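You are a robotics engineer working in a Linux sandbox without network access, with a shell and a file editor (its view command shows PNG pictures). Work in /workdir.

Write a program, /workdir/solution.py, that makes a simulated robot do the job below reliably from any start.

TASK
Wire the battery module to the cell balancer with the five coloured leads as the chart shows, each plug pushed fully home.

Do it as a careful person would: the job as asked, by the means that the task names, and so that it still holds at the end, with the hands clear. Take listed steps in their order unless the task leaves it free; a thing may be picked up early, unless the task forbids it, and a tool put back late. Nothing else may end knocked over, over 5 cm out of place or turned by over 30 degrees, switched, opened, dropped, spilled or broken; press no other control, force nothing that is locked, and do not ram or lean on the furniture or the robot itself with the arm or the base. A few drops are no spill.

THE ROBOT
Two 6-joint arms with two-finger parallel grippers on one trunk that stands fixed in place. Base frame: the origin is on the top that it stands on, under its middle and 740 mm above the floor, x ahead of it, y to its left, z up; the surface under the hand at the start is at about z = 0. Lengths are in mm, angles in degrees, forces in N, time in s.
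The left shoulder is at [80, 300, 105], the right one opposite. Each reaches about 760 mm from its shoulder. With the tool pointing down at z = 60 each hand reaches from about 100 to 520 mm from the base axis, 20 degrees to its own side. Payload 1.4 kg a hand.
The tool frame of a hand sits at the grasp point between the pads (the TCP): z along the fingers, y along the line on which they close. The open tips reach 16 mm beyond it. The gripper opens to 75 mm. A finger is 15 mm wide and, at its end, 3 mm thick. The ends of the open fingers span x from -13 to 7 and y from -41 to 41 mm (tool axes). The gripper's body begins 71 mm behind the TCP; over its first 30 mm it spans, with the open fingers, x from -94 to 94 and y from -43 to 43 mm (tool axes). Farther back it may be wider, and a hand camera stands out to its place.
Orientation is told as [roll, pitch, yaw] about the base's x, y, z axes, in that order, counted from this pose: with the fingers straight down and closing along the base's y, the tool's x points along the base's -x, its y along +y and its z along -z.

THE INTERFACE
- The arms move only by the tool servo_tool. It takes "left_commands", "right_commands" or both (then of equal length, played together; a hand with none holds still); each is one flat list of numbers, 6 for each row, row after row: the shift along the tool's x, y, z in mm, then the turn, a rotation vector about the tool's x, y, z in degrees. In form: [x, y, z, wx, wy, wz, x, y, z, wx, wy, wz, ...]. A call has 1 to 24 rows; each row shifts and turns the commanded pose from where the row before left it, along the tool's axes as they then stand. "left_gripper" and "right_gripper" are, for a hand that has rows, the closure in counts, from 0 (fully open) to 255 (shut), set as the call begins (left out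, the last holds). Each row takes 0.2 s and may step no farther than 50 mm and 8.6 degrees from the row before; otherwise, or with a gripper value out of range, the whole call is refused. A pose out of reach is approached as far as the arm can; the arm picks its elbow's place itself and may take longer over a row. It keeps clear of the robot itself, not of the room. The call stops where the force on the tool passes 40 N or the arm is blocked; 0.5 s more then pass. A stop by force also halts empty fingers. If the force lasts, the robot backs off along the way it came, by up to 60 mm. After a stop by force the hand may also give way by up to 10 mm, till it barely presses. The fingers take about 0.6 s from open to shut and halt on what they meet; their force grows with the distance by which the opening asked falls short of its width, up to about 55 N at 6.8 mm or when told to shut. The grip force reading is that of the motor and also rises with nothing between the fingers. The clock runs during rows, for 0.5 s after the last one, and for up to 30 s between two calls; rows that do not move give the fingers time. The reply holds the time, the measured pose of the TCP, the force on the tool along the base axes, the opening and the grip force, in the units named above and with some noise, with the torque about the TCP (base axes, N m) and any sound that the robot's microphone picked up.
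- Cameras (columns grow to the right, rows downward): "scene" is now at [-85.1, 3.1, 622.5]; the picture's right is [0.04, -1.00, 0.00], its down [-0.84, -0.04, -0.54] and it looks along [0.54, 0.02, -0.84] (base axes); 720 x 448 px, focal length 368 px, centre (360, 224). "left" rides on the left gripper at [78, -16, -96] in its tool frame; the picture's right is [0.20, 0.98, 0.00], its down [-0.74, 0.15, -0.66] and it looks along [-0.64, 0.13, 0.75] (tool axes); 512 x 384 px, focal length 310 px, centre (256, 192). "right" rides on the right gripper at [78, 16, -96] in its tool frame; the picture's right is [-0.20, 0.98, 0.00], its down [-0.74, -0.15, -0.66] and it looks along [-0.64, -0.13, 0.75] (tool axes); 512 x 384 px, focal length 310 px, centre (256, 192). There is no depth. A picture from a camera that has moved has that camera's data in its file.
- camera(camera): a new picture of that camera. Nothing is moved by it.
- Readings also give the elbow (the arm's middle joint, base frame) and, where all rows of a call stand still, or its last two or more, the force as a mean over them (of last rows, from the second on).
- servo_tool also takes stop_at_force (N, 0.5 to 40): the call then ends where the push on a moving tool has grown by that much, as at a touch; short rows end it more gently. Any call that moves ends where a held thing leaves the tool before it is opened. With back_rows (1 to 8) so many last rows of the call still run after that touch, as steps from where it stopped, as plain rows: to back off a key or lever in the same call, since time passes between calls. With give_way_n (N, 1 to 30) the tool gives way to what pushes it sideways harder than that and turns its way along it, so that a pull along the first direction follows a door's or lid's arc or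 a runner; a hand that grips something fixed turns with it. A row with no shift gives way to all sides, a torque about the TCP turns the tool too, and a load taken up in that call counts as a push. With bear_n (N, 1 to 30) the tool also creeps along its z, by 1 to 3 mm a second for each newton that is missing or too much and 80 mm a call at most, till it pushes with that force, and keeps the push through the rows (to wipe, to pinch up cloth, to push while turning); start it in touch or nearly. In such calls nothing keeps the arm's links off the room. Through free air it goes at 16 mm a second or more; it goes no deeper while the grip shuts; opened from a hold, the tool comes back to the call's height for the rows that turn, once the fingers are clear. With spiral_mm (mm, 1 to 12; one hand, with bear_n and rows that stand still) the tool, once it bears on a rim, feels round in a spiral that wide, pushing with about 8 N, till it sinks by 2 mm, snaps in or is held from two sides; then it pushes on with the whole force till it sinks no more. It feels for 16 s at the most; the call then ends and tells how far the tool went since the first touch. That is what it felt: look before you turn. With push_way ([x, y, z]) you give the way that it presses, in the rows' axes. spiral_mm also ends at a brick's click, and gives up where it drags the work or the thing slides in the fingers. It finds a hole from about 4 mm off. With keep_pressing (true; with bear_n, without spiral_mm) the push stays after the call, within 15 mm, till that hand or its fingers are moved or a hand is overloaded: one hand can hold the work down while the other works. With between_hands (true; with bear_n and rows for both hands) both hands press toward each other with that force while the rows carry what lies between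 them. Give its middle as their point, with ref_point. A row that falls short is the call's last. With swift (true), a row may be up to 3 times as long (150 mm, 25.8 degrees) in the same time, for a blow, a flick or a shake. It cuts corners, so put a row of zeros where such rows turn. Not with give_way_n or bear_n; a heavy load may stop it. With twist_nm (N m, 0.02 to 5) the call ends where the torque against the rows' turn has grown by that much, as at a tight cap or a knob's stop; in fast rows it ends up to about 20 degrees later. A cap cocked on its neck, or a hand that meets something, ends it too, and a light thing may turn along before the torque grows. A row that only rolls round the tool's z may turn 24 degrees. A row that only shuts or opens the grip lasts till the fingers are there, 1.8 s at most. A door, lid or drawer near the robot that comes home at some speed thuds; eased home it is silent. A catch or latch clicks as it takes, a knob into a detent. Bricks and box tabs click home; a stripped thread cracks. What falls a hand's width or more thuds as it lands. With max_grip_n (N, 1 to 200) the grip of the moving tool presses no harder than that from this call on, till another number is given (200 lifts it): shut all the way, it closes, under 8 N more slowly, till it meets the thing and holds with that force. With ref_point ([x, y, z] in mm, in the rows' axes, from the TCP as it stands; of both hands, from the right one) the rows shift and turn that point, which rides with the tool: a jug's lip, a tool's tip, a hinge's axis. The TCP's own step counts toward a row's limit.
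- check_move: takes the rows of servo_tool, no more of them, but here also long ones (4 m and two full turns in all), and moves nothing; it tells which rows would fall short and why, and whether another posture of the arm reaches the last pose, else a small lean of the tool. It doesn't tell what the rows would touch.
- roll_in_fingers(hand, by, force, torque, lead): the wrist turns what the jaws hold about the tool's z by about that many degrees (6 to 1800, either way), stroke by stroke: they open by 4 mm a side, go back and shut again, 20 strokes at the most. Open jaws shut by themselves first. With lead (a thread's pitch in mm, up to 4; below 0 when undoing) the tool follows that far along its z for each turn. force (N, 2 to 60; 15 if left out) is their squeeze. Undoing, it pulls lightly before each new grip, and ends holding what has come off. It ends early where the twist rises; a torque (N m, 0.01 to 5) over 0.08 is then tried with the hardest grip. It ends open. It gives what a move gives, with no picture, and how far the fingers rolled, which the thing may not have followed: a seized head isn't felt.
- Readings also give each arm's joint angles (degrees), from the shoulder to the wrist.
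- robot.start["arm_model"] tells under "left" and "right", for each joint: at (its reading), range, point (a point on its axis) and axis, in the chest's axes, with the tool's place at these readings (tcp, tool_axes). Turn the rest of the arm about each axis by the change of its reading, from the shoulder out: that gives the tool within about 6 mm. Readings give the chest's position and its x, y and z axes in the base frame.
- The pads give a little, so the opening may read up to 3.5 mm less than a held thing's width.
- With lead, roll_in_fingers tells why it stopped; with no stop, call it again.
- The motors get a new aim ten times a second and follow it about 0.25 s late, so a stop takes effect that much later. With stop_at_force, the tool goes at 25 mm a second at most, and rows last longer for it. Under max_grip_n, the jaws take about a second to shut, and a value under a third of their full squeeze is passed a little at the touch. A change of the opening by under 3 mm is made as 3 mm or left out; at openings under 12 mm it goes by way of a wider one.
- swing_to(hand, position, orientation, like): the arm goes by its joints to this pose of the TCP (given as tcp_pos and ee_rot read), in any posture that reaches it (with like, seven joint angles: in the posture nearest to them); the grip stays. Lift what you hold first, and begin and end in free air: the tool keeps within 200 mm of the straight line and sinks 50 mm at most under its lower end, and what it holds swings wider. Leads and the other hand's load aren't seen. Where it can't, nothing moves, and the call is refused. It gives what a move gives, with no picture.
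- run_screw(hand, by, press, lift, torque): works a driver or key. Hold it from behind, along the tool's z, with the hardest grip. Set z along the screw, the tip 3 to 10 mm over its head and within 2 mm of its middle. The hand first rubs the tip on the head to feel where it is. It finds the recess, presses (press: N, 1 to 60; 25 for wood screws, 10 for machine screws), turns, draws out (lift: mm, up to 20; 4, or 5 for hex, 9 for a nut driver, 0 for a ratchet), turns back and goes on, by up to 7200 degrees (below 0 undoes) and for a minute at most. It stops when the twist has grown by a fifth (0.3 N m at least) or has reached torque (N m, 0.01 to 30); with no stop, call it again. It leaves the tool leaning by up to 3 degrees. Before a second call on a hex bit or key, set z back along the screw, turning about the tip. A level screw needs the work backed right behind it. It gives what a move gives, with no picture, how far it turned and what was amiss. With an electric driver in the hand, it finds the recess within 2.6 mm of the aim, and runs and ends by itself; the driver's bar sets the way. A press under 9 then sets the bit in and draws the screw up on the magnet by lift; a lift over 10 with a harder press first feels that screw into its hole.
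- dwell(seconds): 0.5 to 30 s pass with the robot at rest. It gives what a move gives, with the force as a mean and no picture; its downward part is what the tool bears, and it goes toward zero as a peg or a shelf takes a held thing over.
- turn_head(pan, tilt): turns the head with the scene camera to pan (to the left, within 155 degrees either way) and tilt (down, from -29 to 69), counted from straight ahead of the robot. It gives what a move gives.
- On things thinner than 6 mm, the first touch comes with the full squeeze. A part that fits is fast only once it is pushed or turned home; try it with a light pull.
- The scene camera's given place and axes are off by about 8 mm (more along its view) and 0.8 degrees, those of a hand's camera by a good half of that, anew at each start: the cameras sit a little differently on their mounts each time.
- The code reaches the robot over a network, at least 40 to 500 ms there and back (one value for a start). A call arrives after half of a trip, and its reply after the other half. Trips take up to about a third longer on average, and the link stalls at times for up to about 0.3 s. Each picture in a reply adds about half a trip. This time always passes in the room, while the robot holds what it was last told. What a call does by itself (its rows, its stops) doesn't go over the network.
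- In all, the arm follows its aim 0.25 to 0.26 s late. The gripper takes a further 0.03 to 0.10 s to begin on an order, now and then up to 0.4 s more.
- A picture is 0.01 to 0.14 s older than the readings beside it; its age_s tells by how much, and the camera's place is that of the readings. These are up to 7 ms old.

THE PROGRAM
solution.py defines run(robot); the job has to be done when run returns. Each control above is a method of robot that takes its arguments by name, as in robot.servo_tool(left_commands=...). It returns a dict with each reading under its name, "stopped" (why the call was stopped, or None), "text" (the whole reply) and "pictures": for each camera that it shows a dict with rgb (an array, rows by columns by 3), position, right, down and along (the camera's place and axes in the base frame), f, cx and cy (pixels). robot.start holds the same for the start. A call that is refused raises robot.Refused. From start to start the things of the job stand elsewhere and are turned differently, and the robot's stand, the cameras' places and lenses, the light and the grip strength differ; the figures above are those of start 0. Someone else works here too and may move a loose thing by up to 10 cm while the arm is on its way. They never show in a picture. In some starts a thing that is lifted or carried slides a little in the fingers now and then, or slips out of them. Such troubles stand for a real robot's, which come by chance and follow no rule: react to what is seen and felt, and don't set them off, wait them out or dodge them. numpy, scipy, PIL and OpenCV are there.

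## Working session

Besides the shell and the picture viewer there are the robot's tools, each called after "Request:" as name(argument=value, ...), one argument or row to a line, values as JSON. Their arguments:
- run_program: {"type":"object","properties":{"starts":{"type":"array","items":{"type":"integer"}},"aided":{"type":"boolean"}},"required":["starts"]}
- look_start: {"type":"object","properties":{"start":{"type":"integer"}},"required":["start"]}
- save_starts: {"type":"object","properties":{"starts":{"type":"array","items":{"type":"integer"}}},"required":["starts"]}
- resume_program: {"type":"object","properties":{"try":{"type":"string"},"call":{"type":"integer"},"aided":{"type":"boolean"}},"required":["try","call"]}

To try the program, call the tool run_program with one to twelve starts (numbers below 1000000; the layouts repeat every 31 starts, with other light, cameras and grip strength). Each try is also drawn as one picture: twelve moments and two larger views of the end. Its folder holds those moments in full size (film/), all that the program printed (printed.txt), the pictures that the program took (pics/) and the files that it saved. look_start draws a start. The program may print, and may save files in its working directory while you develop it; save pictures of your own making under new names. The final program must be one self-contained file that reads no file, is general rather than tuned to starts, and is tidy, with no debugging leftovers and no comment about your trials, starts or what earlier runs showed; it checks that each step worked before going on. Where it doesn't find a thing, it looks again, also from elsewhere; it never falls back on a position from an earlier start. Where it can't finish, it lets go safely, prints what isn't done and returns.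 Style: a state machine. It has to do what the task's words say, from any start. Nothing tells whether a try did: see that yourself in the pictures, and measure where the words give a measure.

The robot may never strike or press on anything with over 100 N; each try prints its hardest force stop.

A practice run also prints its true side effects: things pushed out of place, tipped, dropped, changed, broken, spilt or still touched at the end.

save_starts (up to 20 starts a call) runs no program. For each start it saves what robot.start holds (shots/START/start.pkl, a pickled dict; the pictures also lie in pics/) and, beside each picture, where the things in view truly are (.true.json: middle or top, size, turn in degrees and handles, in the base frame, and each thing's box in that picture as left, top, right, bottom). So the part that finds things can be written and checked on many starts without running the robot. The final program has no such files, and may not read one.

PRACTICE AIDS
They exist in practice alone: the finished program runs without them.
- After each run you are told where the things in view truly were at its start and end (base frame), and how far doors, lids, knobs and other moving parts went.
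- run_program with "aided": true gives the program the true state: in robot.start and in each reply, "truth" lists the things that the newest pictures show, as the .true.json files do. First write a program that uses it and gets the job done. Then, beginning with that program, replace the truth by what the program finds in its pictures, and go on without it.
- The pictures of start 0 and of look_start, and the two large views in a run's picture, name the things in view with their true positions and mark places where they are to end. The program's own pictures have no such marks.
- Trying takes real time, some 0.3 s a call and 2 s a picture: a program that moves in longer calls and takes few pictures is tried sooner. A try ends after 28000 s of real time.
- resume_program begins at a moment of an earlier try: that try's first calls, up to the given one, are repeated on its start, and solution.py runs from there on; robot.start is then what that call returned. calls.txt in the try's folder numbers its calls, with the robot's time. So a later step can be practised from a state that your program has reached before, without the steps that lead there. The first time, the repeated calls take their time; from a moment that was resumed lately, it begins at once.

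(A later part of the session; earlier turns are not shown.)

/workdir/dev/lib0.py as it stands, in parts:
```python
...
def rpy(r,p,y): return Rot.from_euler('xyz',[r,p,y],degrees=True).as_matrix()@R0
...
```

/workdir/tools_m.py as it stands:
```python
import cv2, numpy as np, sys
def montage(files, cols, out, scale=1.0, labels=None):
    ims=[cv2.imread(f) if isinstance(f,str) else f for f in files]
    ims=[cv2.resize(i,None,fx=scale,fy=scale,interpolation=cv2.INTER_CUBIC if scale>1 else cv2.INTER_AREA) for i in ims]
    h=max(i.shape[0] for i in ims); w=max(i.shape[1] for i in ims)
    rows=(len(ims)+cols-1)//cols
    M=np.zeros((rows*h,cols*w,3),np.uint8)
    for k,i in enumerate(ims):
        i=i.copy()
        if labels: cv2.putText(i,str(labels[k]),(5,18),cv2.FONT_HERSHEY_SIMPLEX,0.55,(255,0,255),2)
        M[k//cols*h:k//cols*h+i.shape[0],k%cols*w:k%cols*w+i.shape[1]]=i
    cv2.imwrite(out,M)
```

View /workdir/tmp/a.png

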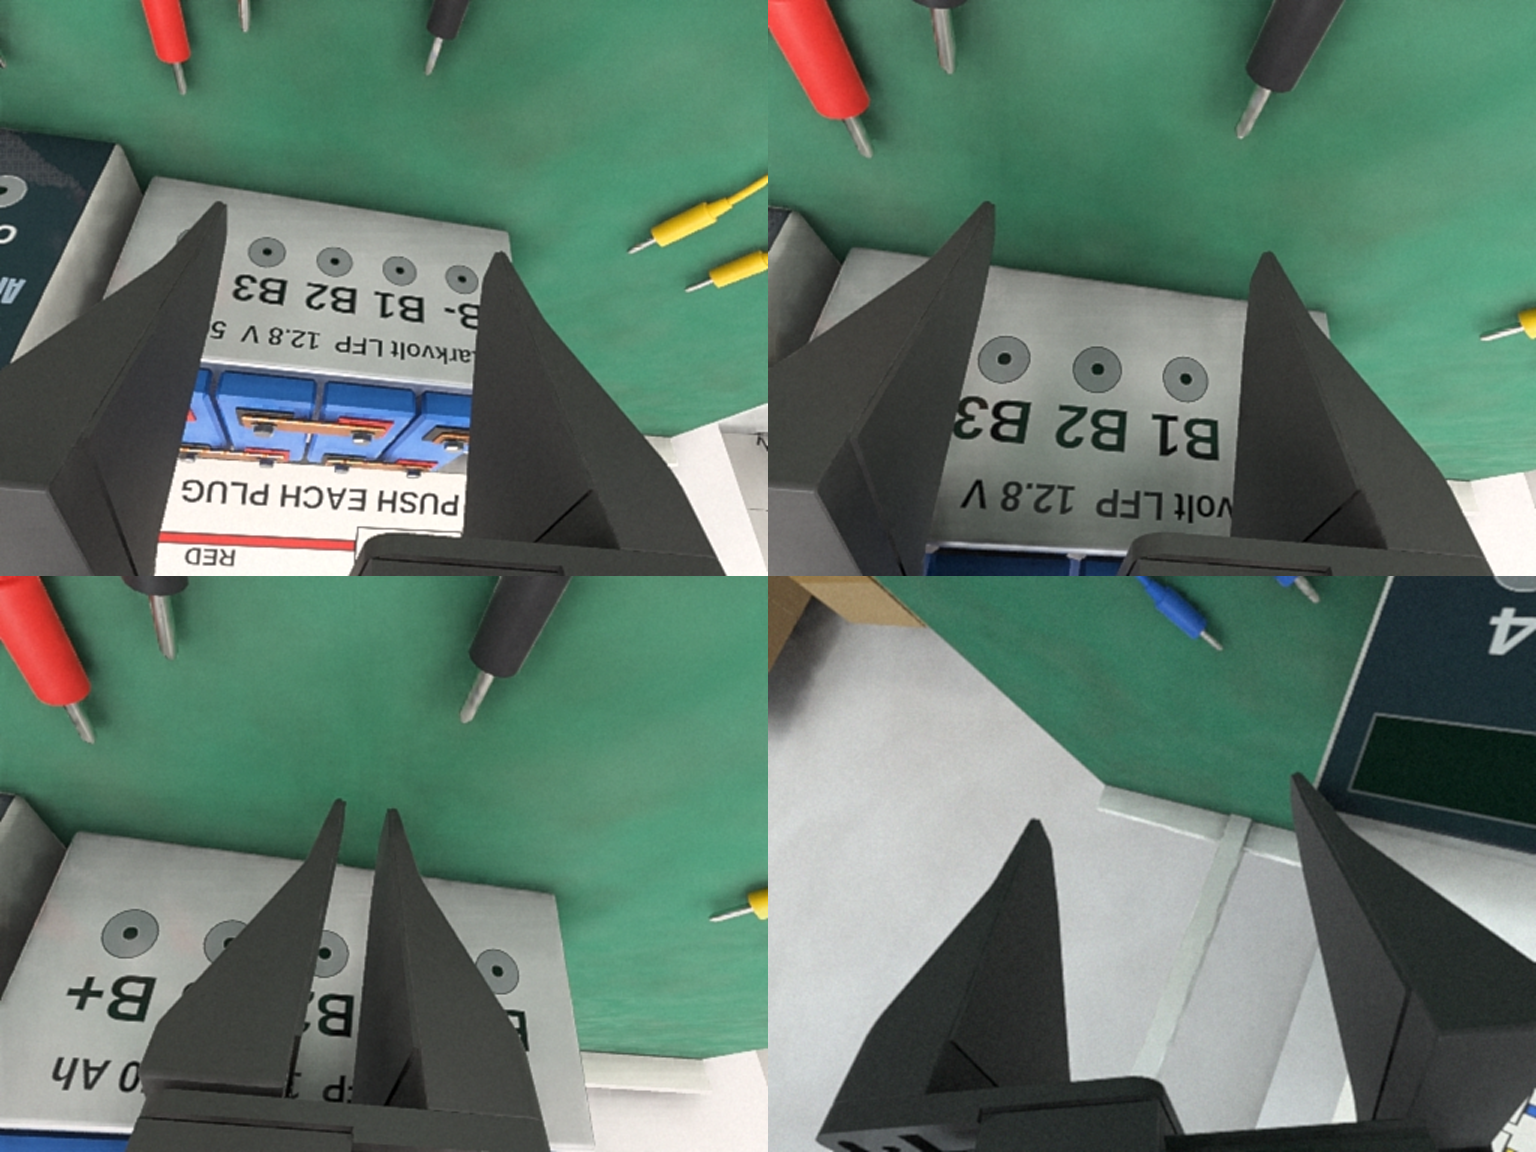

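View /workdir/tmp/b.png

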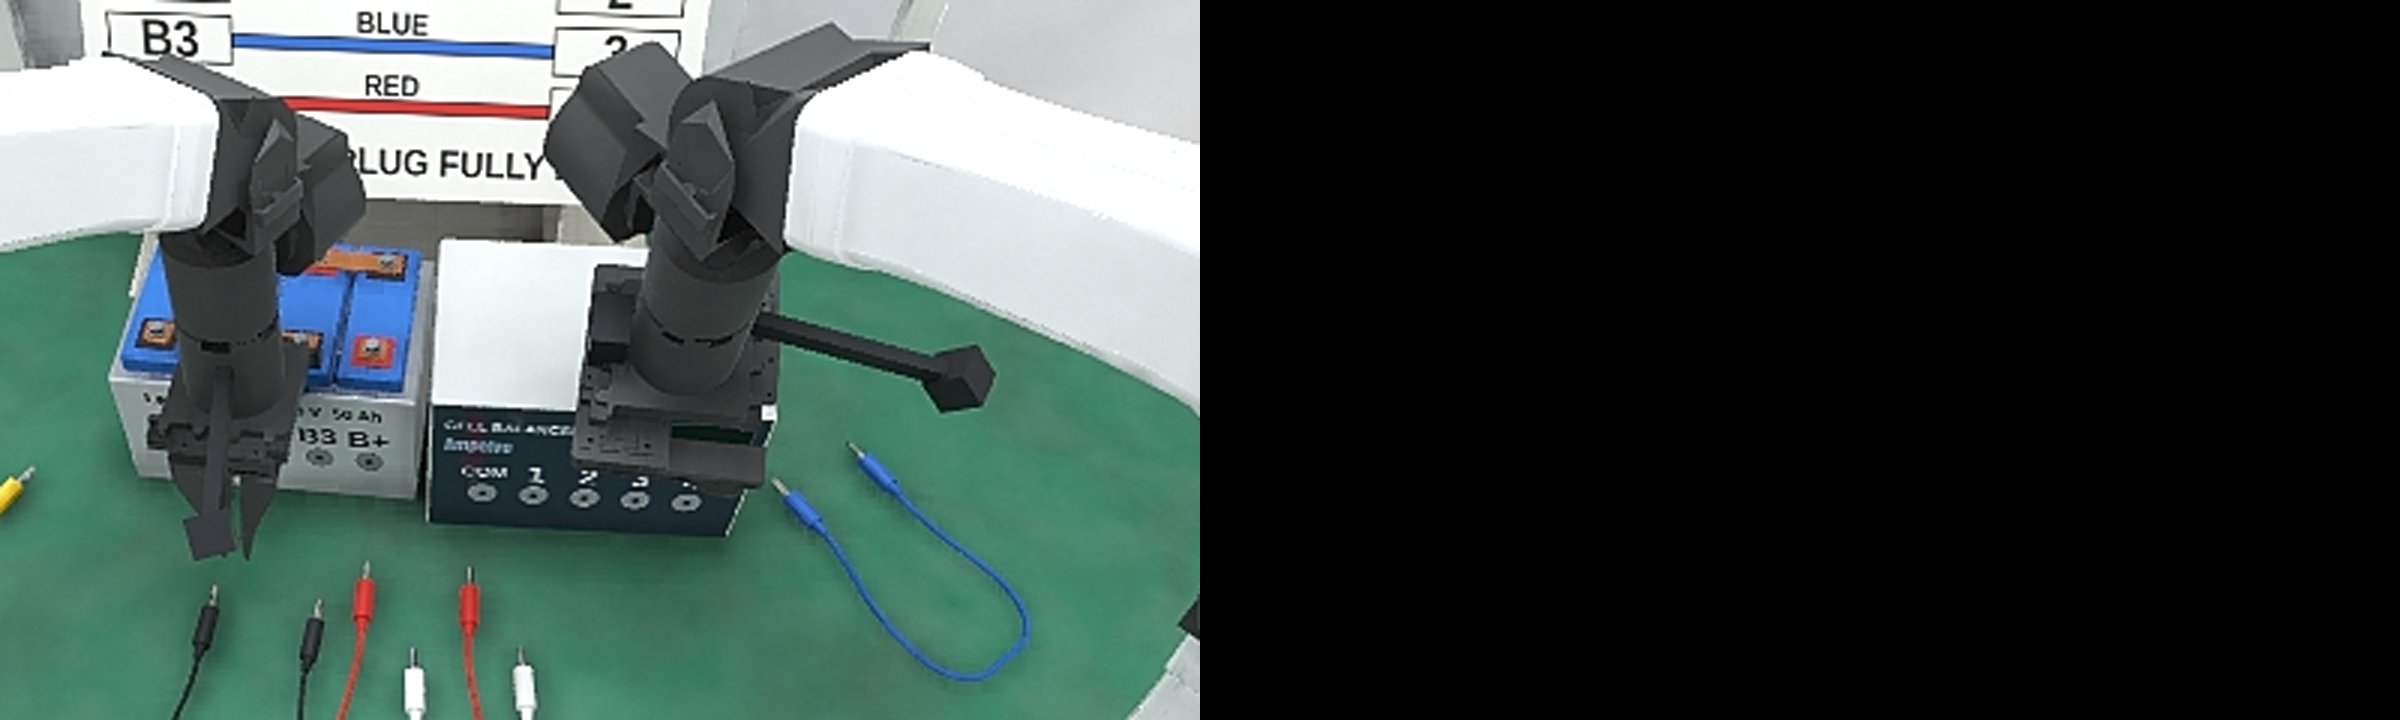

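```bash
cd /workdir; cat > dev/kin.py <<'E'
import numpy as np
from scipy.spatial.transform import Rotation as Rot
def rodr(v):
    a=np.linalg.norm(v)
    if a<1e-12: return np.eye(3)
    x,y,z=v/a; K=np.array([[0,-z,y],[z,0,-x],[-y,x,0]])
    return np.eye(3)+np.sin(a)*K+(1-np.cos(a))*K@K
def logR(R): return Rot.from_matrix(R).as_rotvec()
class Kin:
    J=[0,1,3,4,5,6]
    def __init__(s,start,h):
        m=start['arm_model'][h]; c=np.array(start['chest position'])
        s.q0=np.radians(m['at'])[s.J]; s.lim=np.radians(m['range'])[s.J]
        s.pt=np.array(m['point'])[s.J]+c; s.ax=np.array(m['axis'],float)[s.J]; s.ax/=np.linalg.norm(s.ax,axis=1)[:,None]
        s.p0=np.array(m['tcp'])+c; s.R0=Rot.from_matrix(np.array(m['tool_axes']).T).as_matrix()
    def fk(s,q,jac=False):
        R=np.eye(3); t=np.zeros(3); A=[];P=[]
        for i in range(6):
            A.append(R@s.ax[i]); P.append(R@s.pt[i]+t)
            Ri=rodr(s.ax[i]*(q[i]-s.q0[i])); t=t+R@(s.pt[i]-Ri@s.pt[i]); R=R@Ri
        p=R@s.p0+t
        if not jac: return p,R@s.R0
        A=np.array(A);P=np.array(P)
        return p,R@s.R0,np.vstack([np.cross(A,p-P).T,A.T])
    def ik(s,p,R,q=None):
        q=(s.q0 if q is None else q).copy(); W=np.array([1,1,1,200,200,200.])
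        for _ in range(40):
            a,A,J=s.fk(q,True); e=np.r_[p-a,logR(R@A.T)]*W; J=J*W[:,None]
            if np.linalg.norm(e)<0.02: break
            d=np.linalg.solve(J.T@J+25*np.eye(6),J.T@e); q=np.clip(q+d*min(1,0.5/np.abs(d).max()),s.lim[:,0],s.lim[:,1])
        return q,np.linalg.norm(e)
E
python3 -c "
import sys; sys.path.insert(0,'dev')
from kin import *; from lib0 import *
L=pickle.load(open('runs/003_start0/log.pkl','rb'))
for h in ['left','right']:
  K=Kin(L[0][1],h)
  for t,r in L[:22]:
    if 'time' in r:
        p,R=K.fk(np.radians(r[h+'_joint angles'])[K.J]); print(h,(p-r[h+'_tcp_pos']).round(1),np.degrees(logR(R@rpy(*r[h+'_ee_rot']).T)).round(1),r[h+'_joint angles'])
K=Kin(L[0][1],'left')
for pitch,yaw,z in [(-25,0,45),(-25,0,12),(-25,0,120),(-25,60,12),(-25,-60,12),(-25,100,12),(-25,-100,12)]:
  print(pitch,yaw,z)
  for x in range(550,149,-100):
    o=''
    for y in range(500,-351,-50):
        q,e=K.ik(np.array([x,y,z]),rpy(0,pitch,yaw)); m=np.degrees(np.minimum(q-K.lim[:,0],K.lim[:,1]-q)).min()
        o+=' %3d'%m if e<1 else '   .'
    print(x,o)
print('   ',''.join(' %3d'%(y//10) for y in range(500,-351,-50)))
"
```

```text
left [-0.  -0.   0.1] [ 0.  -0.1 -0. ] [0.5, 25.1, 0.0, 76.1, 79.1, 89.4, 0.6]
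left [-0.2 -0.   0.1] [-0.  -0.  -0.1] [0.5, 25.1, 0.0, 67.3, 87.1, 89.4, 0.6]
left [-0.4 -0.2 -0.1] [-0.  -0.  -0.1] [0.6, 25.1, 0.0, 67.3, 87.2, 89.4, 0.6]
left [-0.1 -0.3 -0.1] [-0.1 -0.1  0. ] [37.0, -1.6, 0.0, 108.4, 57.8, 101.0, 35.5]
left [-0.3  0.1 -0.1] [-0.1 -0.  -0.1] [34.1, 5.9, 0.0, 117.9, 38.7, 100.9, 32.7]
left [-0.3  0.1  0.1] [0. 0. 0.] [33.9, 6.1, 0.0, 118.3, 38.4, 100.9, 32.5]
left [-0.4  0.1  0.1] [0. 0. 0.] [33.9, 6.1, 0.0, 118.3, 38.4, 100.9, 32.5]
left [-0.1  0.1  0.5] [ 0.  -0.   0.1] [33.9, 6.0, 0.0, 118.3, 38.4, 101.0, 32.5]
left [-0.3 -0.   0.6] [ 0.  -0.1  0.1] [34.0, 6.0, 0.0, 118.3, 38.4, 101.0, 32.5]
left [-0.   0.4  0.6] [ 0.  -0.1  0.1] [33.9, 6.0, 0.0, 118.3, 38.4, 101.0, 32.5]
left [-0.5 -0.2  0.3] [-0.  0.  0.] [30.0, 17.2, 0.0, 99.0, 65.7, 89.6, 29.6]
right [-0.3  0.3  0.5] [-0.  0. -0.] [0.5, 25.9, 0.0, 73.8, 80.9, 89.3, 0.6]
right [-0.   0.1  0.5] [-0.  -0.1 -0.1] [0.5, 25.9, 0.0, 73.8, 80.8, 89.3, 0.6]
right [-0.3  0.1  0.2] [ 0.  0. -0.] [0.7, 25.8, 0.0, 67.1, 86.5, 89.5, 0.6]
right [-0.7  0.1 -0.1] [ 0.   0.1 -0. ] [0.7, 25.8, 0.0, 67.1, 86.5, 89.5, 0.6]
right [-0.3 -0.   0.2] [ 0.  0. -0.] [0.7, 25.8, 0.0, 67.0, 86.5, 89.5, 0.6]
right [-0.6 -0.   0.2] [ 0.  0. -0.] [0.7, 25.8, 0.0, 67.0, 86.5, 89.5, 0.6]
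right [-0.5  0.1 -0.3] [-0.   0.1  0. ] [36.3, 2.6, 0.0, 101.6, 65.5, 131.7, 38.7]
right [-0.4 -0.  -0.6] [0.  0.1 0. ] [36.7, 1.5, 0.0, 106.1, 64.0, 135.6, 36.0]
right [-0.4 -0.1  0.2] [ 0.1 -0.  -0. ] [32.3, -1.6, 0.0, 104.2, 60.6, 96.0, -53.4]
right [-0.3  0.1 -0. ] [ 0.  0. -0.] [37.7, 5.5, 0.0, 99.6, 61.2, 101.2, -46.5]
right [-0.2 -0.3  0.2] [-0.1 -0.  -0. ] [37.7, 5.5, 0.0, 99.6, 61.2, 101.3, -46.5]
-25 0 45
550   33  38  42  44  44  44  42  38  33  24   .   .   .   .   .   .   .   .
450   47  50  53  54  54  54  53  50  47  42  36  26   .   .   .   .   .   .
350   50  53  49  46  45  46  49  53  50  47  42  36  27   6   .   .   .   .
250   47  39  33  29  28  29  33  39  47  44  41  36  29  19   .   .   .   .
150   36  32  26  22  21  22  26  32  36  36  35  31  26  18   0   .   .   .
-25 0 12
550   40  45  48  50  51  50  48  45  40  33   .   .   .   .   .   .   .   .
450   54  57  60  61  62  61  60  57  54  49  43  34  11   .   .   .   .   .
350   57  49  44  41  39  41  44  49  57  54  49  42  34  19   .   .   .   .
250   41  33  27  23  21  23  27  33  41  51  48  43  36  27   3   .   .   .
150   34  26  19  14  13  14  19  26  34  42  40  38  32  24  11   .   .   .
-25 0 120
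550    .  19  24  26  27  26  24  19   .   .   .   .   .   .   .   .   .   .
450   30  34  36  37  38  37  36  34  30  25  17   .   .   .   .   .   .   .
350   34  36  37  38  38  38  37  36  34  30  26  19   6   .   .   .   .   .
250   29  30  30  30  30  30  30  30  29  27  24  19  12   .   .   .   .   .
150   18  16  13  11  11  11  13  16  18  19  18  15   9   .   .   .   .   .
-25 60 12
550   34  36  36  34  31  26  20  11   .   .   .   .   .   .   .   .   .   .
450   52  52  50  48  44  40  35  29  22  14   0   .   .   .   .   .   .   .
350   55  50  47  46  48  43  33  25  17  11   6   2   .   .   .   .   .   .
250   37  31  27  26  28  32  21  11   3   .   .   .   .   .   .   .   .   .
150   26  19  15  14  17  11   .   .   .   .   .   .   .   .   .   .   .   .
-25 -60 12
550    .  11  20  26  31  34  36  36  34  30   .   .   .   .   .   .   .   .
450   22  29  35  40  44  48  50  52  52  50  48  43  33   .   .   .   .   .
350   17  25  33  43  48  46  47  50  55  60  58  55  50  42  11   .   .   .
250    3  11  21  32  28  26  27  31  37  45  54  61  57  51  42   .   .   .
150    .   .   .  11  17  14  15  19  26  35  45  56  59  53  46  32   .   .
-25 100 12
550    .   5   6   3   .   .   .   .   .   .   .   .   .   .   .   .   .   .
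450   32  30  28  20  12   4   .   .   .   .   .   .   .   .   .   .   .   .
350   44  41  31  21  10   0   .   .   .   .   .   .   .   .   .   .   .   .
250   43  38  35  23   7   .   .   .   .   .   .   .   .   .   .   .   .   .
150   28  23  19  19   .   .   .   .   .   .   .   .   .   .   .   .   .   .
-25 -100 12
550    .   .   .   .   .   3   6   5   .   .   .   .   .   .   .   .   .   .
450    .   .   .   4  12  20  28  30  32  31  29  23   .   .   .   .   .   .
350    .   .   .   0  10  21  31  41  44  45  45  43  38  30   .   .   .   .
250    .   .   .   .   7  23  35  38  43  50  55  54  50  45  36   .   .   .
150    .   .   .   .   .  19  19  23  28  36  46  57  57  53  45  33   .   .
      50  45  40  35  30  25  20  15  10   5   0  -5 -10 -15 -20 -25 -30 -35
```

```bash
cd /workdir; cat > dev/lib0.py <<'E'
import numpy as np, pickle, time
from scipy.spatial.transform import Rotation as Rot
R0=np.diag([-1.,1,-1])
def rpy(r,p,y): return Rot.from_euler('xyz',[r,p,y],degrees=True).as_matrix()@R0
def to_rpy(R): return Rot.from_matrix(R@R0).as_euler('xyz',degrees=True)
LOG=[]
class Dev:
    def __init__(s,robot,start=None):
        s.r=robot; s.last=robot.start; LOG.append(('start',robot.start))
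        s.cmd={h:s.pose(h) for h in ('left','right')}
        s.K={h:Kin(start or robot.start,h) for h in s.cmd}
    def pose(s,h): return np.array(s.last[h+'_tcp_pos'],float),rpy(*s.last[h+'_ee_rot'])
    def call(s,name,tag='',**k):
        r=getattr(s.r,name)(**k)
        if 'left_tcp_pos' in r: s.last=r
        r['cmd']=dict(s.cmd); r['state']={k:v for k,v in s.last.items() if k not in('pictures','state','truth')}
        LOG.append((tag or name,r)); return r
    def cam(s,c,tag=''):
        return s.call('camera',tag=tag or 'cam_'+c,camera=c)
    def rows(s,p0,R0_,p1,R1,step=30,ang=6,n=None):
        rv=Rot.from_matrix(R0_.T@R1).as_rotvec()
        n=n or int(max(1,np.ceil(np.linalg.norm(p1-p0)/step),np.ceil(np.degrees(np.linalg.norm(rv))/ang)))
        out=[]
        for i in range(n):
            Ri=R0_@Rot.from_rotvec(rv*i/n).as_matrix()
            out.append(list(Ri.T@(p1-p0)/n)+list(np.degrees(rv)/n))
        return out
    def move(s,h,p,R,grip=None,step=30,hold=0,tag='',n=None,**k):
        p=np.array(p,float)
        q,e=s.K[h].ik(p,R)
        if e>1: print('UNREACHABLE',h,p,to_rpy(R)); return
        rows=s.rows(*s.cmd[h],p,R,step,n=n)+[[0]*6]*hold
        s.cmd[h]=(p,R)
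        while rows:
            a={h+'_commands':[float(v) for r in rows[:24] for v in r]}
            if grip is not None: a[h+'_gripper']=int(grip)
            r=s.call('servo_tool',tag=tag,**a,**k); rows=rows[24:]
            if r['stopped']: break
        q,Q=s.pose(h)
        dq=np.array(r[h+'_joint angles'])[Kin.J]-np.degrees(s.K[h].ik(p,R)[0])
        print(tag,h[0],'t',r['time'],'at',q.round(1),to_rpy(Q).round(1),'err',(q-p).round(1),np.degrees(Rot.from_matrix(Q@R.T).as_rotvec()).round(1),'dq',dq.round(1),'F',r[h+'_contact_force'],'w',r[h+'_width'],r[h+'_finger_force'],r['stopped'] or '', 'REACH' if 'out of reach' in r['text'] else '')
        if r['stopped'] and 'now the measured' in r['stopped']: s.cmd[h]=s.pose(h)
        return r
    def save(s): pickle.dump(LOG,open('log.pkl','wb'))
E
cat > dev/e2.py <<'E'
def run(robot):
    d=Dev(robot)
    try:
        d.move('left',[330,295,160],rpy(0,-25,0))
        d.move('right',[330,-295,160],rpy(0,-25,0))
        d.cam('scene')
        for p,o in [([250,130,130],(0,-25,0)),([250,130,80],(0,-25,0)),([280,80,80],(0,-25,10)),([280,180,80],(0,-25,-15)),([330,130,60],(0,-25,0))]:
            d.move('left',p,rpy(*o),hold=2); d.cam('left')
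        R=rpy(0,-25,0); c=np.array([330,130,60.])
        for ax in range(3):
            for k in [0,2,4,6,8,10,8,6,4,2,0,-2,-4,-6,0]:
                d.move('left',c+np.eye(3)[ax]*k,R,tag='ax%d %d'%(ax,k))
        d.move('left',[250,130,120],rpy(0,0,0),grip=215)
        d.move('right',[250,-120,130],rpy(0,-40,90)); d.cam('right'); 
        d.move('right',[250,-120,130],rpy(0,-50,90)); d.cam('right'); 
        d.move('left',[250,130,120],rpy(0,0,0),grip=0,hold=3); d.cam('right')
        d.move('left',[250,130,120],rpy(0,0,-90)); d.cam('right')
        d.move('left',[300,280,150],rpy(0,-25,0))
        for p,o in [([250,-90,130],(0,-25,0)),([250,-90,80],(0,-25,0)),([270,-40,80],(0,-25,-10)),([270,-140,80],(0,-25,15)),([310,-90,60],(0,-25,0))]:
            d.move('right',p,rpy(*o),hold=2); d.cam('right')
    finally:
        d.save()
E
cat dev/kin.py dev/lib0.py dev/e2.py > solution.py
```

```text
(no output)
```

Request:
run_program(
  starts=[0,4],
  aided=true,
)

```text
start 0: the program ran to its end; ended at 84 s after 78 calls; force stops 0; side effects: none; picture: runs/004_start0/film.png
truly, at the start (base frame, mm): black balance lead middle [173.0, 129.0, 2.0]; black banana plug middle [279.0, 155.0, 6.0], turned -95.0 degrees; black banana plug middle [274.0, 86.0, 6.0], turned -95.0 degrees; white balance lead middle [139.0, -25.0, 4.0]; white banana plug middle [240.0, 18.0, 6.0], turned -85.0 degrees; white banana plug middle [246.0, -51.0, 6.0], turned -85.0 degrees; yellow balance lead middle [299.0, 389.0, 2.0]; yellow banana plug middle [407.0, 372.0, 6.0], turned -117.0 degrees; yellow banana plug middle [375.0, 310.0, 6.0], turned -117.0 degrees; blue balance lead middle [330.0, -330.0, 2.0]; blue banana plug middle [399.0, -245.0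, 6.0], turned -57.0 degrees; blue banana plug middle [437.0, -303.0, 6.0], turned -57.0 degrees; red balance lead middle [201.0, 20.0, 2.0]; red banana plug middle [305.0, 55.0, 6.0], turned -90.0 degrees; red banana plug middle [305.0, -15.0, 6.0], turned -90.0 degrees; tapped module middle [463.0, 122.0, 57.0], turned -93.0 degrees
truly, at the end (base frame, mm): black balance lead middle [173.0, 129.0, 2.0]; black banana plug middle [279.0, 155.0, 6.0], turned -95.0 degrees; black banana plug middle [274.0, 86.0, 6.0], turned -95.0 degrees; white balance lead middle [139.0, -25.0, 4.0]; white banana plug middle [240.0, 18.0, 6.0], turned -85.0 degrees; white banana plug middle [246.0, -51.0, 6.0], turned -85.0 degrees; yellow balance lead middle [299.0, 389.0, 2.0]; yellow banana plug middle [407.0, 372.0, 6.0], turned -117.0 degrees; yellow banana plug middle [375.0, 310.0, 6.0], turned -117.0 degrees; blue balance lead middle [330.0, -330.0, 2.0]; blue banana plug middle [399.0, -245.0, 6.0], turned -57.0 degrees; blue banana plug middle [437.0, -303.0, 6.0], turned -57.0 degrees; red balance lead middle [201.0, 20.0, 2.0]; red banana plug middle [305.0, 55.0, 6.0], turned -90.0 degrees; red banana plug middle [305.0, -15.0, 6.0], turned -90.0 degrees; tapped module middle [463.0, 122.0, 57.0], turned -93.0 degrees
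0.9 -2.4  0.7] [-0.2  0.3 -0.2] dq [ 0.3  0.2 -0.4  0.4 -0.2  0.3] F [3.0, -2.5, 1.9] w 74.9 0.0  
ax2 -2 l t 51.6 at [328.7 128.8  58.4] [ -0.1 -24.6   0. ] err [-1.3 -1.2  0.4] [-0.1  0.4 -0. ] dq [ 0.2  0.1 -0.3  0.5 -0.2  0.2] F [0.5, -1.5, 1.1] w 74.9 0.0  
ax2 -4 l t 52.5 at [328.5 128.6  57.4] [ -0.1 -24.7   0. ] err [-1.5 -1.4  1.4] [-0.1  0.3 -0. ] dq [ 0.3 -0.1 -0.3  0.7 -0.2  0.2] F [-0.2, -1.8, 0.9] w 74.9 0.0  
ax2 -6 l t 53.4 at [329.2 128.4  55.8] [ -0.3 -24.9   0.1] err [-0.8 -1.6  1.8] [-0.3  0.1 -0. ] dq [ 0.2 -0.2 -0.2  0.4 -0.2  0.2] F [-0.3, -0.8, 1.8] w 74.9 0.0  
ax2 0 l t 54.3 at [328.8 129.   55.9] [ -0.2 -24.7   0. ] err [-1.2 -1.  -4.1] [-0.2  0.3 -0.1] dq [ 0.2  0.2  0.7 -0.8 -0.2  0.2] F [0.5, -1.1, -1.4] w 74.9 0.1  
 l t 56.0 at [250.9 132.6 118.1] [ 0.3 -0.4 -0.1] err [ 0.9  2.6 -1.9] [ 0.3 -0.4 -0.1] dq [-0.2 -0.4  0.6 -0.5  0.5 -0.4] F [-3.7, 3.8, -2.3] w 11.6 0.0  
 r t 59.9 at [ 252.9 -122.8  130.7] [ -0.5 -40.2  89.9] err [ 2.9 -2.8  0.7] [ 0.2 -0.4 -0.4] dq [-0.9 -0.2 -0.   0.  -0.1 -0.6] F [1.7, -1.6, 1.0] w 74.9 0.1  
 r t 61.2 at [ 250.3 -121.4  128.7] [  1.1 -49.1  89.1] err [ 0.3 -1.4 -1.3] [-0.9  0.7 -0.1] dq [ 0.   0.8 -0.7  1.1  0.5 -0.2] F [2.2, 1.6, 3.1] w 74.9 0.2  
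 l t 63.4 at [251.1 131.5 118.8] [ 0.1 -0.6 -0.1] err [ 1.1  1.5 -1.2] [ 0.1 -0.6 -0.1] dq [-0.1 -0.4  0.5 -0.7  0.4 -0.3] F [-0.6, 0.0, -1.5] w 74.9 0.1  
 l t 67.3 at [253.6 129.6 118.3] [  0.1   0.3 -89.4] err [ 3.6 -0.4 -1.7] [ 0.3 -0.1  0.6] dq [-0.4  0.8 -0.4 -0.2  0.3  0.2] F [3.7, -6.0, 2.7] w 74.9 0.0  
 l t 71.7 at [299.1 278.8 148.7] [ -0.3 -24.5  -0.4] err [-0.9 -1.2 -1.3] [-0.3  0.5 -0.5] dq [ 0.1  0.2  0.1  0.2 -0.4 -0.3] F [-1.2, -1.8, -1.0] w 74.9 0.1  
 r t 76.0 at [249.7 -89.9 129.1] [  0.6 -25.    0. ] err [-0.3  0.1 -0.9] [ 0.5 -0.   0.3] dq [-0.1 -0.5  0.7 -0.7 -0.5 -0.3] F [-1.6, -3.3, -2.4] w 74.9 0.0  
 r t 77.8 at [249.4 -89.4  85.2] [  0.5 -24.9   0. ] err [-0.6  0.6  5.2] [0.5 0.1 0.2] dq [-0.  -0.5 -0.7  0.9 -0.4 -0.1] F [-0.1, 1.0, 1.1] w 74.9 0.1  
 r t 79.5 at [269.6 -40.2  80.1] [  0.7 -24.7 -10. ] err [-0.4 -0.2  0.1] [0.7 0.2 0.3] dq [-0.2 -0.7  0.7 -0.6 -0.6 -0.4] F [-0.7, -3.8, -2.1] w 74.9 0.1  
 r t 81.9 at [ 270.5 -139.4   79.6] [ -0.9 -24.6  15.2] err [ 0.5  0.6 -0.4] [-0.9  0.2 -0.2] dq [ 0.4  0.8 -0.6  0.6  0.8  0.4] F [1.4, 3.7, 0.9] w 74.9 0.0  
 r t 83.8 at [306.8 -93.7  59.6] [ -0.1 -24.5   0.5] err [-3.2 -3.7 -0.4] [-0.1  0.5  0.5] dq [-0.2 -0.8  0.8  0.2 -0.5 -0.6] F [-1.6, -2.9, -0.7] w 74.9 0.1

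start 4: the program ran to its end; ended at 81 s after 78 calls; force stops 0; side effects: none; picture: runs/004_start4/film.png
truly, at the start (base frame, mm): black balance lead middle [193.0, 160.0, 2.0]; black banana plug middle [303.0, 164.0, 6.0], turned -106.0 degrees; black banana plug middle [284.0, 97.0, 6.0], turned -106.0 degrees; white balance lead middle [182.0, -80.0, 2.0]; white banana plug middle [287.0, -47.0, 6.0], turned -91.0 degrees; white banana plug middle [286.0, -116.0, 6.0], turned -91.0 degrees; yellow balance lead middle [332.0, 308.0, 2.0]; yellow banana plug middle [431.0, 355.0, 6.0], turned -83.0 degrees; yellow banana plug middle [440.0, 286.0, 6.0], turned -83.0 degrees; blue balance lead middle [213.0, -250.0, 2.0]; blue banana plug middle [285.0, -167.0, 6.0], turned -59.0 degrees; blue banana plug middle [321.0, -227.0, 6.0], turned -59.0 degrees; red balance lead middle [211.0, 32.0, 2.0]; red banana plug middle [319.0, 56.0, 6.0], turned -96.0 degrees; red banana plug middle [312.0, -14.0, 6.0], turned -96.0 degrees; tapped module middle [465.0, 132.0, 57.0], turned -83.0 degrees
truly, at the end (base frame, mm): black balance lead middle [193.0, 160.0, 2.0]; black banana plug middle [303.0, 164.0, 6.0], turned -106.0 degrees; black banana plug middle [284.0, 97.0, 6.0], turned -106.0 degrees; white balance lead middle [182.0, -80.0, 2.0]; white banana plug middle [287.0, -47.0, 6.0], turned -91.0 degrees; white banana plug middle [286.0, -116.0, 6.0], turned -91.0 degrees; yellow balance lead middle [332.0, 308.0, 2.0]; yellow banana plug middle [431.0, 355.0, 6.0], turned -83.0 degrees; yellow banana plug middle [440.0, 286.0, 6.0], turned -83.0 degrees; blue balance lead middle [213.0, -250.0, 2.0]; blue banana plug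 middle [285.0, -167.0, 6.0], turned -59.0 degrees; blue banana plug middle [321.0, -227.0, 6.0], turned -59.0 degrees; red balance lead middle [211.0, 32.0, 2.0]; red banana plug middle [319.0, 56.0, 6.0], turned -96.0 degrees; red banana plug middle [312.0, -14.0, 6.0], turned -96.0 degrees; tapped module middle [465.0, 132.0, 57.0], turned -83.0 degrees
rr [-0.7 -2.3  0.4] [-0.3  0.3  0.2] dq [ 0.2  0.2 -0.4  0.4 -0.3  0.5] F [0.6, -1.2, 0.6] w 75.0 0.1  
ax2 -2 l t 49.4 at [328.8 127.9  58.8] [ -0.3 -24.7   0.3] err [-1.2 -2.1  0.8] [-0.3  0.3  0.2] dq [ 0.2  0.1 -0.4  0.5 -0.3  0.5] F [0.2, -0.9, 1.0] w 75.0 0.0  
ax2 -4 l t 50.2 at [328.4 127.5  57.5] [ -0.3 -24.7   0.2] err [-1.6 -2.5  1.5] [-0.3  0.3  0.1] dq [ 0.3 -0.  -0.4  0.5 -0.3  0.5] F [0.1, -0.1, 1.3] w 75.0 0.1  
ax2 -6 l t 51.1 at [328.7 128.2  55.8] [ -0.4 -24.8   0.3] err [-1.3 -1.8  1.8] [-0.4  0.2  0.1] dq [ 0.2 -0.1 -0.3  0.5 -0.3  0.5] F [0.7, -0.4, 1.7] w 75.0 0.1  
ax2 0 l t 51.9 at [327.7 129.   55.7] [ -0.2 -24.6   0.2] err [-2.3 -1.  -4.3] [-0.2  0.4  0.1] dq [ 0.2  0.2  0.7 -0.5 -0.3  0.5] F [-1.3, 0.5, -1.1] w 75.0 0.1  
 l t 53.5 at [250.6 132.2 118.5] [ 0.5 -0.6  0.2] err [ 0.6  2.2 -1.5] [ 0.5 -0.6  0.2] dq [-0.  -0.3  0.6 -0.5  0.8  0.2] F [-3.0, 2.5, -1.1] w 11.2 0.0  
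 r t 57.4 at [ 251.5 -122.7  131.3] [ -0.8 -39.9  89.7] err [ 1.5 -2.7  1.3] [-0.1 -0.6 -0.8] dq [-0.3 -0.7  0.3 -0.2  0.6  0.3] F [-0.1, -1.3, 2.2] w 75.0 0.1  
 r t 58.7 at [ 249.7 -121.1  129.6] [  1.  -49.4  89.2] err [-0.3 -1.1 -0.4] [-0.6  0.7 -0. ] dq [-0.   0.6 -0.6  1.   0.3 -0.1] F [1.8, 0.7, 2.2] w 75.0 0.1  
 l t 60.7 at [250.5 131.1 118.8] [ 0.1 -0.5  0.2] err [ 0.5  1.1 -1.2] [ 0.1 -0.5  0.2] dq [-0.  -0.3  0.5 -0.5  0.4  0.2] F [-1.8, 1.3, -1.4] w 75.0 0.0  
 l t 64.6 at [252.5 130.5 118. ] [  0.    0.3 -89.3] err [ 2.5  0.5 -2. ] [0.3 0.  0.7] dq [-0.4  0.6 -0.1 -0.2  0.2  0.4] F [2.0, -2.7, 1.2] w 75.0 0.1  
 l t 68.6 at [299.4 278.6 149. ] [ -0.  -24.4  -0.7] err [-0.6 -1.4 -1. ] [ 0.   0.6 -0.7] dq [ 0.2  0.5 -0.1  0.3 -0.3 -0.4] F [1.4, -1.3, 0.7] w 75.0 0.1  
 r t 72.9 at [248.3 -90.4 128.9] [  0.6 -24.9   0.1] err [-1.7 -0.4 -1.1] [0.5 0.1 0.4] dq [-0.2 -0.7  0.8 -0.7 -0.6 -0.4] F [-0.6, -3.1, -1.7] w 75.0 0.0  
 r t 74.5 at [249.2 -89.3  84.2] [  0.8 -25.    0. ] err [-0.8  0.7  4.2] [ 0.7 -0.   0.3] dq [-0.1 -0.7 -0.2  0.4 -0.5 -0.2] F [-1.0, -0.4, 2.0] w 75.0 0.0  
 r t 76.2 at [269.4 -40.   80. ] [  0.9 -25.  -10.2] err [-0.6  0.   0. ] [ 0.8 -0.1  0.2] dq [-0.  -0.8  1.  -1.  -0.4 -0.2] F [-1.6, -2.3, -0.1] w 75.0 0.1  
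 r t 78.5 at [ 270.7 -140.2   79.2] [ -0.7 -24.9  15.3] err [ 0.7 -0.2 -0.8] [-0.6 -0.1  0. ] dq [ 0.2  0.5 -0.2  0.1  0.6  0. ] F [0.5, 1.4, -0.5] w 75.0 0.0  
 r t 80.3 at [307.2 -92.4  59.8] [  0.4 -24.9   0.3] err [-2.8 -2.4 -0.2] [0.4 0.1 0.5] dq [-0.1 -0.9  1.1 -0.4 -0.5 -0.5] F [-2.0, -3.5, 0.4] w 75.0 0.1
```

```bash
cd /workdir; grep "^ax" runs/004_start0/printed.txt | sed -e 's/ l t [0-9.]*//' -e 's/err.*dq/dq/' -e 's/ w .*//' ; ls runs/004_start0/pics | grep png | tr '\n' ' '; python3 -c "
from tools_m import *
import glob
f=sorted(glob.glob('runs/004_start0/pics/0[1-9]*_right.png'))
montage(f[:4],2,'tmp/a.png',1.3)
"
```

```text
ax0 0 at [326.  132.3  58.2] [  0.1 -24.4  -0.6] dq [-0.1 -0.6  0.9  0.1 -0.4 -0.5] F [-1.9, 3.2, -0.8]
ax0 2 at [328.4 131.2  58.2] [  0.1 -24.4  -0.5] dq [ 0.  -0.3  0.6  0.2 -0.4 -0.3] F [-2.2, 2.0, -1.1]
ax0 4 at [330.2 130.9  58.1] [  0.1 -24.4  -0.4] dq [ 0.1 -0.3  0.6  0.1 -0.4 -0.2] F [-2.7, 2.8, -0.5]
ax0 6 at [332.1 130.   58.5] [  0.1 -24.5  -0.4] dq [ 0.2 -0.3  0.5  0.2 -0.3  0. ] F [-2.4, 2.7, -1.4]
ax0 8 at [333.5 129.6  58.8] [  0.  -24.6  -0.3] dq [ 0.5 -0.4  0.6  0.2 -0.2  0.2] F [-2.8, 1.4, -0.4]
ax0 10 at [336.1 129.1  59.5] [  0.  -24.7  -0.1] dq [ 0.5 -0.4  0.4  0.3 -0.   0.3] F [-5.3, 3.9, -2.6]
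ax0 8 at [336.1 129.   59.7] [ -0.1 -24.7  -0.1] dq [ 0.3 -0.1  0.1  0.2 -0.1  0.1] F [-1.2, 0.6, 0.0]
ax0 6 at [335.7 128.6  59.9] [ -0.1 -24.7  -0.2] dq [ 0.1  0.2 -0.3  0.2 -0.2  0. ] F [1.2, -0.7, 0.3]
ax0 4 at [335.3 128.2  59.9] [ -0.1 -24.7  -0.3] dq [ 0.   0.5 -0.6  0.1 -0.3 -0.2] F [2.4, -1.2, 1.9]
ax0 2 at [333.4 129.2  58. ] [  0.1 -24.4  -0.4] dq [-0.2  0.9 -0.6  0.2 -0.4 -0.4] F [3.3, -1.7, 0.6]
ax0 0 at [332.  129.1  57.1] [  0.2 -24.3  -0.4] dq [-0.2  1.1 -0.7  0.1 -0.4 -0.4] F [0.5, 1.1, -1.0]
ax0 -2 at [329.8 128.6  57.4] [  0.  -24.3  -0.4] dq [-0.1  1.  -0.6  0.1 -0.5 -0.4] F [3.2, -1.1, -0.1]
ax0 -4 at [327.6 128.6  57.5] [ -0.  -24.4  -0.3] dq [-0.2  0.9 -0.5  0.  -0.6 -0.4] F [4.0, -3.1, 1.2]
ax0 -6 at [325.7 127.8  58.1] [ -0.1 -24.4  -0.3] dq [-0.1  0.9 -0.6 -0.  -0.5 -0.3] F [3.1, -2.0, -0.7]
ax0 0 at [327.  129.5  57.7] [ -0.  -24.4  -0.2] dq [ 0.3 -0.   0.4  0.1 -0.3  0.2] F [-1.8, 1.1, -0.8]
ax1 0 at [327.  129.5  57.7] [ -0.  -24.4  -0.2] dq [ 0.3 -0.   0.4  0.1 -0.3  0.2] F [-2.0, 0.6, -1.4]
ax1 2 at [327.6 130.4  58. ] [  0.  -24.4  -0.1] dq [ 0.4  0.3  0.1  0.2 -0.2  0.4] F [-0.7, 0.4, -1.0]
ax1 4 at [328.4 132.3  57.8] [  0.2 -24.4  -0.1] dq [ 0.3  0.5 -0.2  0.3 -0.1  0.3] F [0.7, -0.9, 0.1]
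ax1 6 at [329.  133.3  57.9] [  0.2 -24.5  -0.1] dq [ 0.5  0.7 -0.4  0.3  0.   0.5] F [2.7, -1.7, 0.9]
ax1 8 at [329.4 135.8  57.7] [  0.4 -24.4  -0.2] dq [ 0.5  0.8 -0.5  0.5  0.1  0.4] F [3.0, -3.3, -0.2]
ax1 10 at [329.5 138.2  57.9] [  0.5 -24.5  -0.1] dq [ 0.4  0.8 -0.5  0.5  0.2  0.4] F [3.1, -3.1, 0.0]
ax1 8 at [329.4 138.   57.7] [  0.5 -24.4  -0.2] dq [ 0.2  0.5 -0.2  0.4  0.1  0.1] F [2.3, -1.5, 0.8]
ax1 6 at [328.5 136.8  57.5] [  0.5 -24.4  -0.3] dq [ 0.   0.4  0.1  0.3  0.  -0.1] F [0.7, -0.9, 0.5]
ax1 4 at [328.7 136.2  57.2] [  0.5 -24.4  -0.3] dq [-0.2  0.1  0.3  0.2 -0.1 -0.3] F [-0.3, 0.4, 0.6]
ax1 2 at [327.4 134.5  57.4] [  0.4 -24.4  -0.4] dq [-0.2 -0.1  0.6  0.1 -0.2 -0.4] F [0.2, 1.3, -0.5]
ax1 0 at [327.8 132.4  58.4] [  0.1 -24.6  -0.4] dq [-0.2 -0.4  0.7  0.  -0.2 -0.4] F [-2.9, 2.1, -2.3]
ax1 -2 at [327.3 130.5  58.3] [ -0.  -24.6  -0.4] dq [-0.2 -0.6  0.8 -0.  -0.4 -0.4] F [-2.1, 2.4, -1.0]
ax1 -4 at [328.1 127.7  59. ] [ -0.2 -24.7  -0.2] dq [-0.3 -0.4  0.7 -0.1 -0.5 -0.4] F [-3.4, 3.3, -0.3]
ax1 -6 at [329.  125.3  59.4] [ -0.4 -24.8  -0.2] dq [-0.3 -0.5  0.6 -0.2 -0.6 -0.5] F [-1.7, 1.8, -2.0]
ax1 0 at [329.8 127.2  59.7] [ -0.3 -24.8   0. ] dq [ 0.3  0.3 -0.2  0.  -0.2  0.3] F [0.5, -1.1, 0.0]
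ax2 0 at [329.8 127.3  59.6] [ -0.3 -24.8   0. ] dq [ 0.3  0.3 -0.2  0.  -0.2  0.3] F [0.7, -0.5, 0.8]
ax2 2 at [329.7 127.5  59.8] [ -0.3 -24.8   0. ] dq [ 0.3  0.3  0.1 -0.4 -0.2  0.3] F [1.1, -1.0, -0.3]
ax2 4 at [328.4 128.2  59.7] [ -0.1 -24.5  -0.1] dq [ 0.3  0.4  0.4 -0.5 -0.2  0.3] F [0.1, -0.6, -1.0]
ax2 6 at [327.2 129.1  59.4] [  0.2 -24.2  -0.2] dq [ 0.3  0.6  0.7 -0.6 -0.2  0.3] F [-0.4, -0.7, -2.4]
ax2 8 at [326.8 129.6  60.4] [  0.3 -24.1  -0.3] dq [ 0.3  0.7  0.9 -0.6 -0.2  0.3] F [-0.1, 0.6, -1.6]
ax2 10 at [327.6 129.4  62.3] [  0.3 -24.1  -0.2] dq [ 0.2  0.8  0.9 -0.7 -0.2  0.2] F [-0.3, -1.2, -2.9]
ax2 8 at [327.5 129.3  62.2] [  0.2 -24.2  -0.2] dq [ 0.3  0.7  0.5 -0.3 -0.2  0.2] F [0.6, -0.6, -0.4]
ax2 6 at [327.6 129.4  62.2] [  0.2 -24.2  -0.2] dq [ 0.2  0.6  0.1  0.1 -0.2  0.2] F [0.6, -1.2, -0.8]
ax2 4 at [327.7 129.3  62. ] [  0.2 -24.2  -0.2] dq [ 0.2  0.4 -0.1  0.6 -0.2  0.2] F [2.2, -1.9, 2.3]
ax2 2 at [328.3 128.3  61.8] [  0.1 -24.4  -0.2] dq [ 0.3  0.3 -0.5  0.7 -0.2  0.3] F [2.0, -1.0, 1.9]
ax2 0 at [329.1 127.6  60.7] [ -0.2 -24.7  -0.1] dq [ 0.3  0.2 -0.4  0.4 -0.2  0.3] F [3.0, -2.5, 1.9]
ax2 -2 at [328.7 128.8  58.4] [ -0.1 -24.6   0. ] dq [ 0.2  0.1 -0.3  0.5 -0.2  0.2] F [0.5, -1.5, 1.1]
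ax2 -4 at [328.5 128.6  57.4] [ -0.1 -24.7   0. ] dq [ 0.3 -0.1 -0.3  0.7 -0.2  0.2] F [-0.2, -1.8, 0.9]
ax2 -6 at [329.2 128.4  55.8] [ -0.3 -24.9   0.1] dq [ 0.2 -0.2 -0.2  0.4 -0.2  0.2] F [-0.3, -0.8, 1.8]
ax2 0 at [328.8 129.   55.9] [ -0.2 -24.7   0. ] dq [ 0.2  0.2  0.7 -0.8 -0.2  0.2] F [0.5, -1.1, -1.4]
000_left.png 000_right.png 000_scene.png 003_scene.png 005_left.png 007_left.png 010_left.png 012_left.png 014_left.png 071_right.png 073_right.png 075_right.png 078_right.png 082_right.png 084_right.png 086_right.png 089_right.png 091_right.png 
```

View /workdir/tmp/a.png

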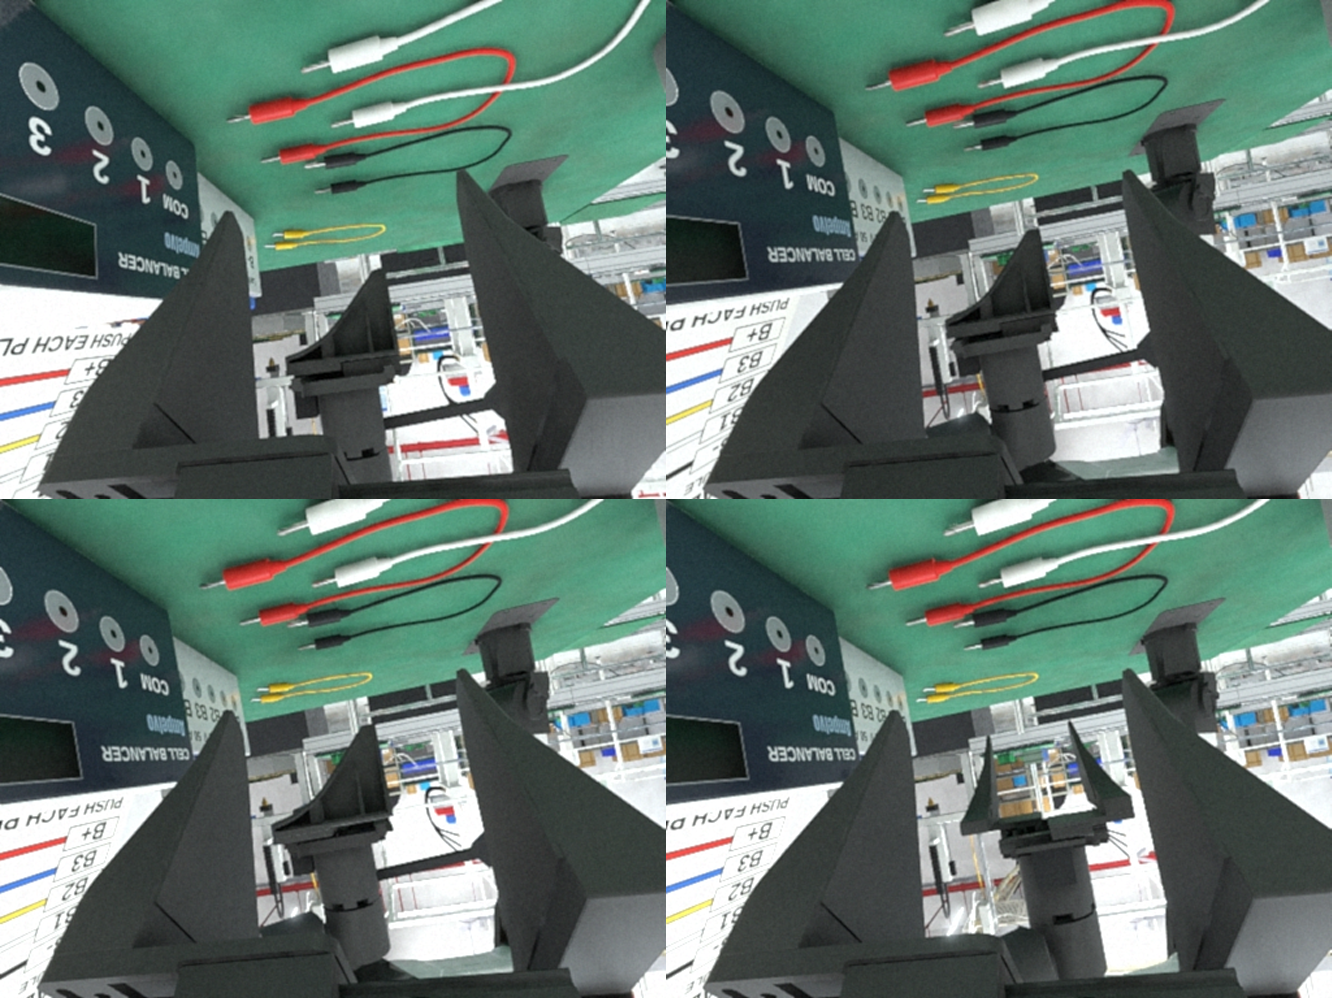

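```bash
cd /workdir; python3 -c "
from tools_m import *
d='runs/004_start0/pics/'
ims=[cv2.imread(d+f)[::-1,::-1] for f in ['005_left.png','007_left.png','014_left.png','082_right.png','084_right.png','091_right.png']]
montage(ims,3,'tmp/a.png',1.2)
a=cv2.imread(d+'075_right.png')[::-1,::-1]
montage([a[40:220,180:330]],1,'tmp/b.png',4)
"
```

```text
(no output)
```

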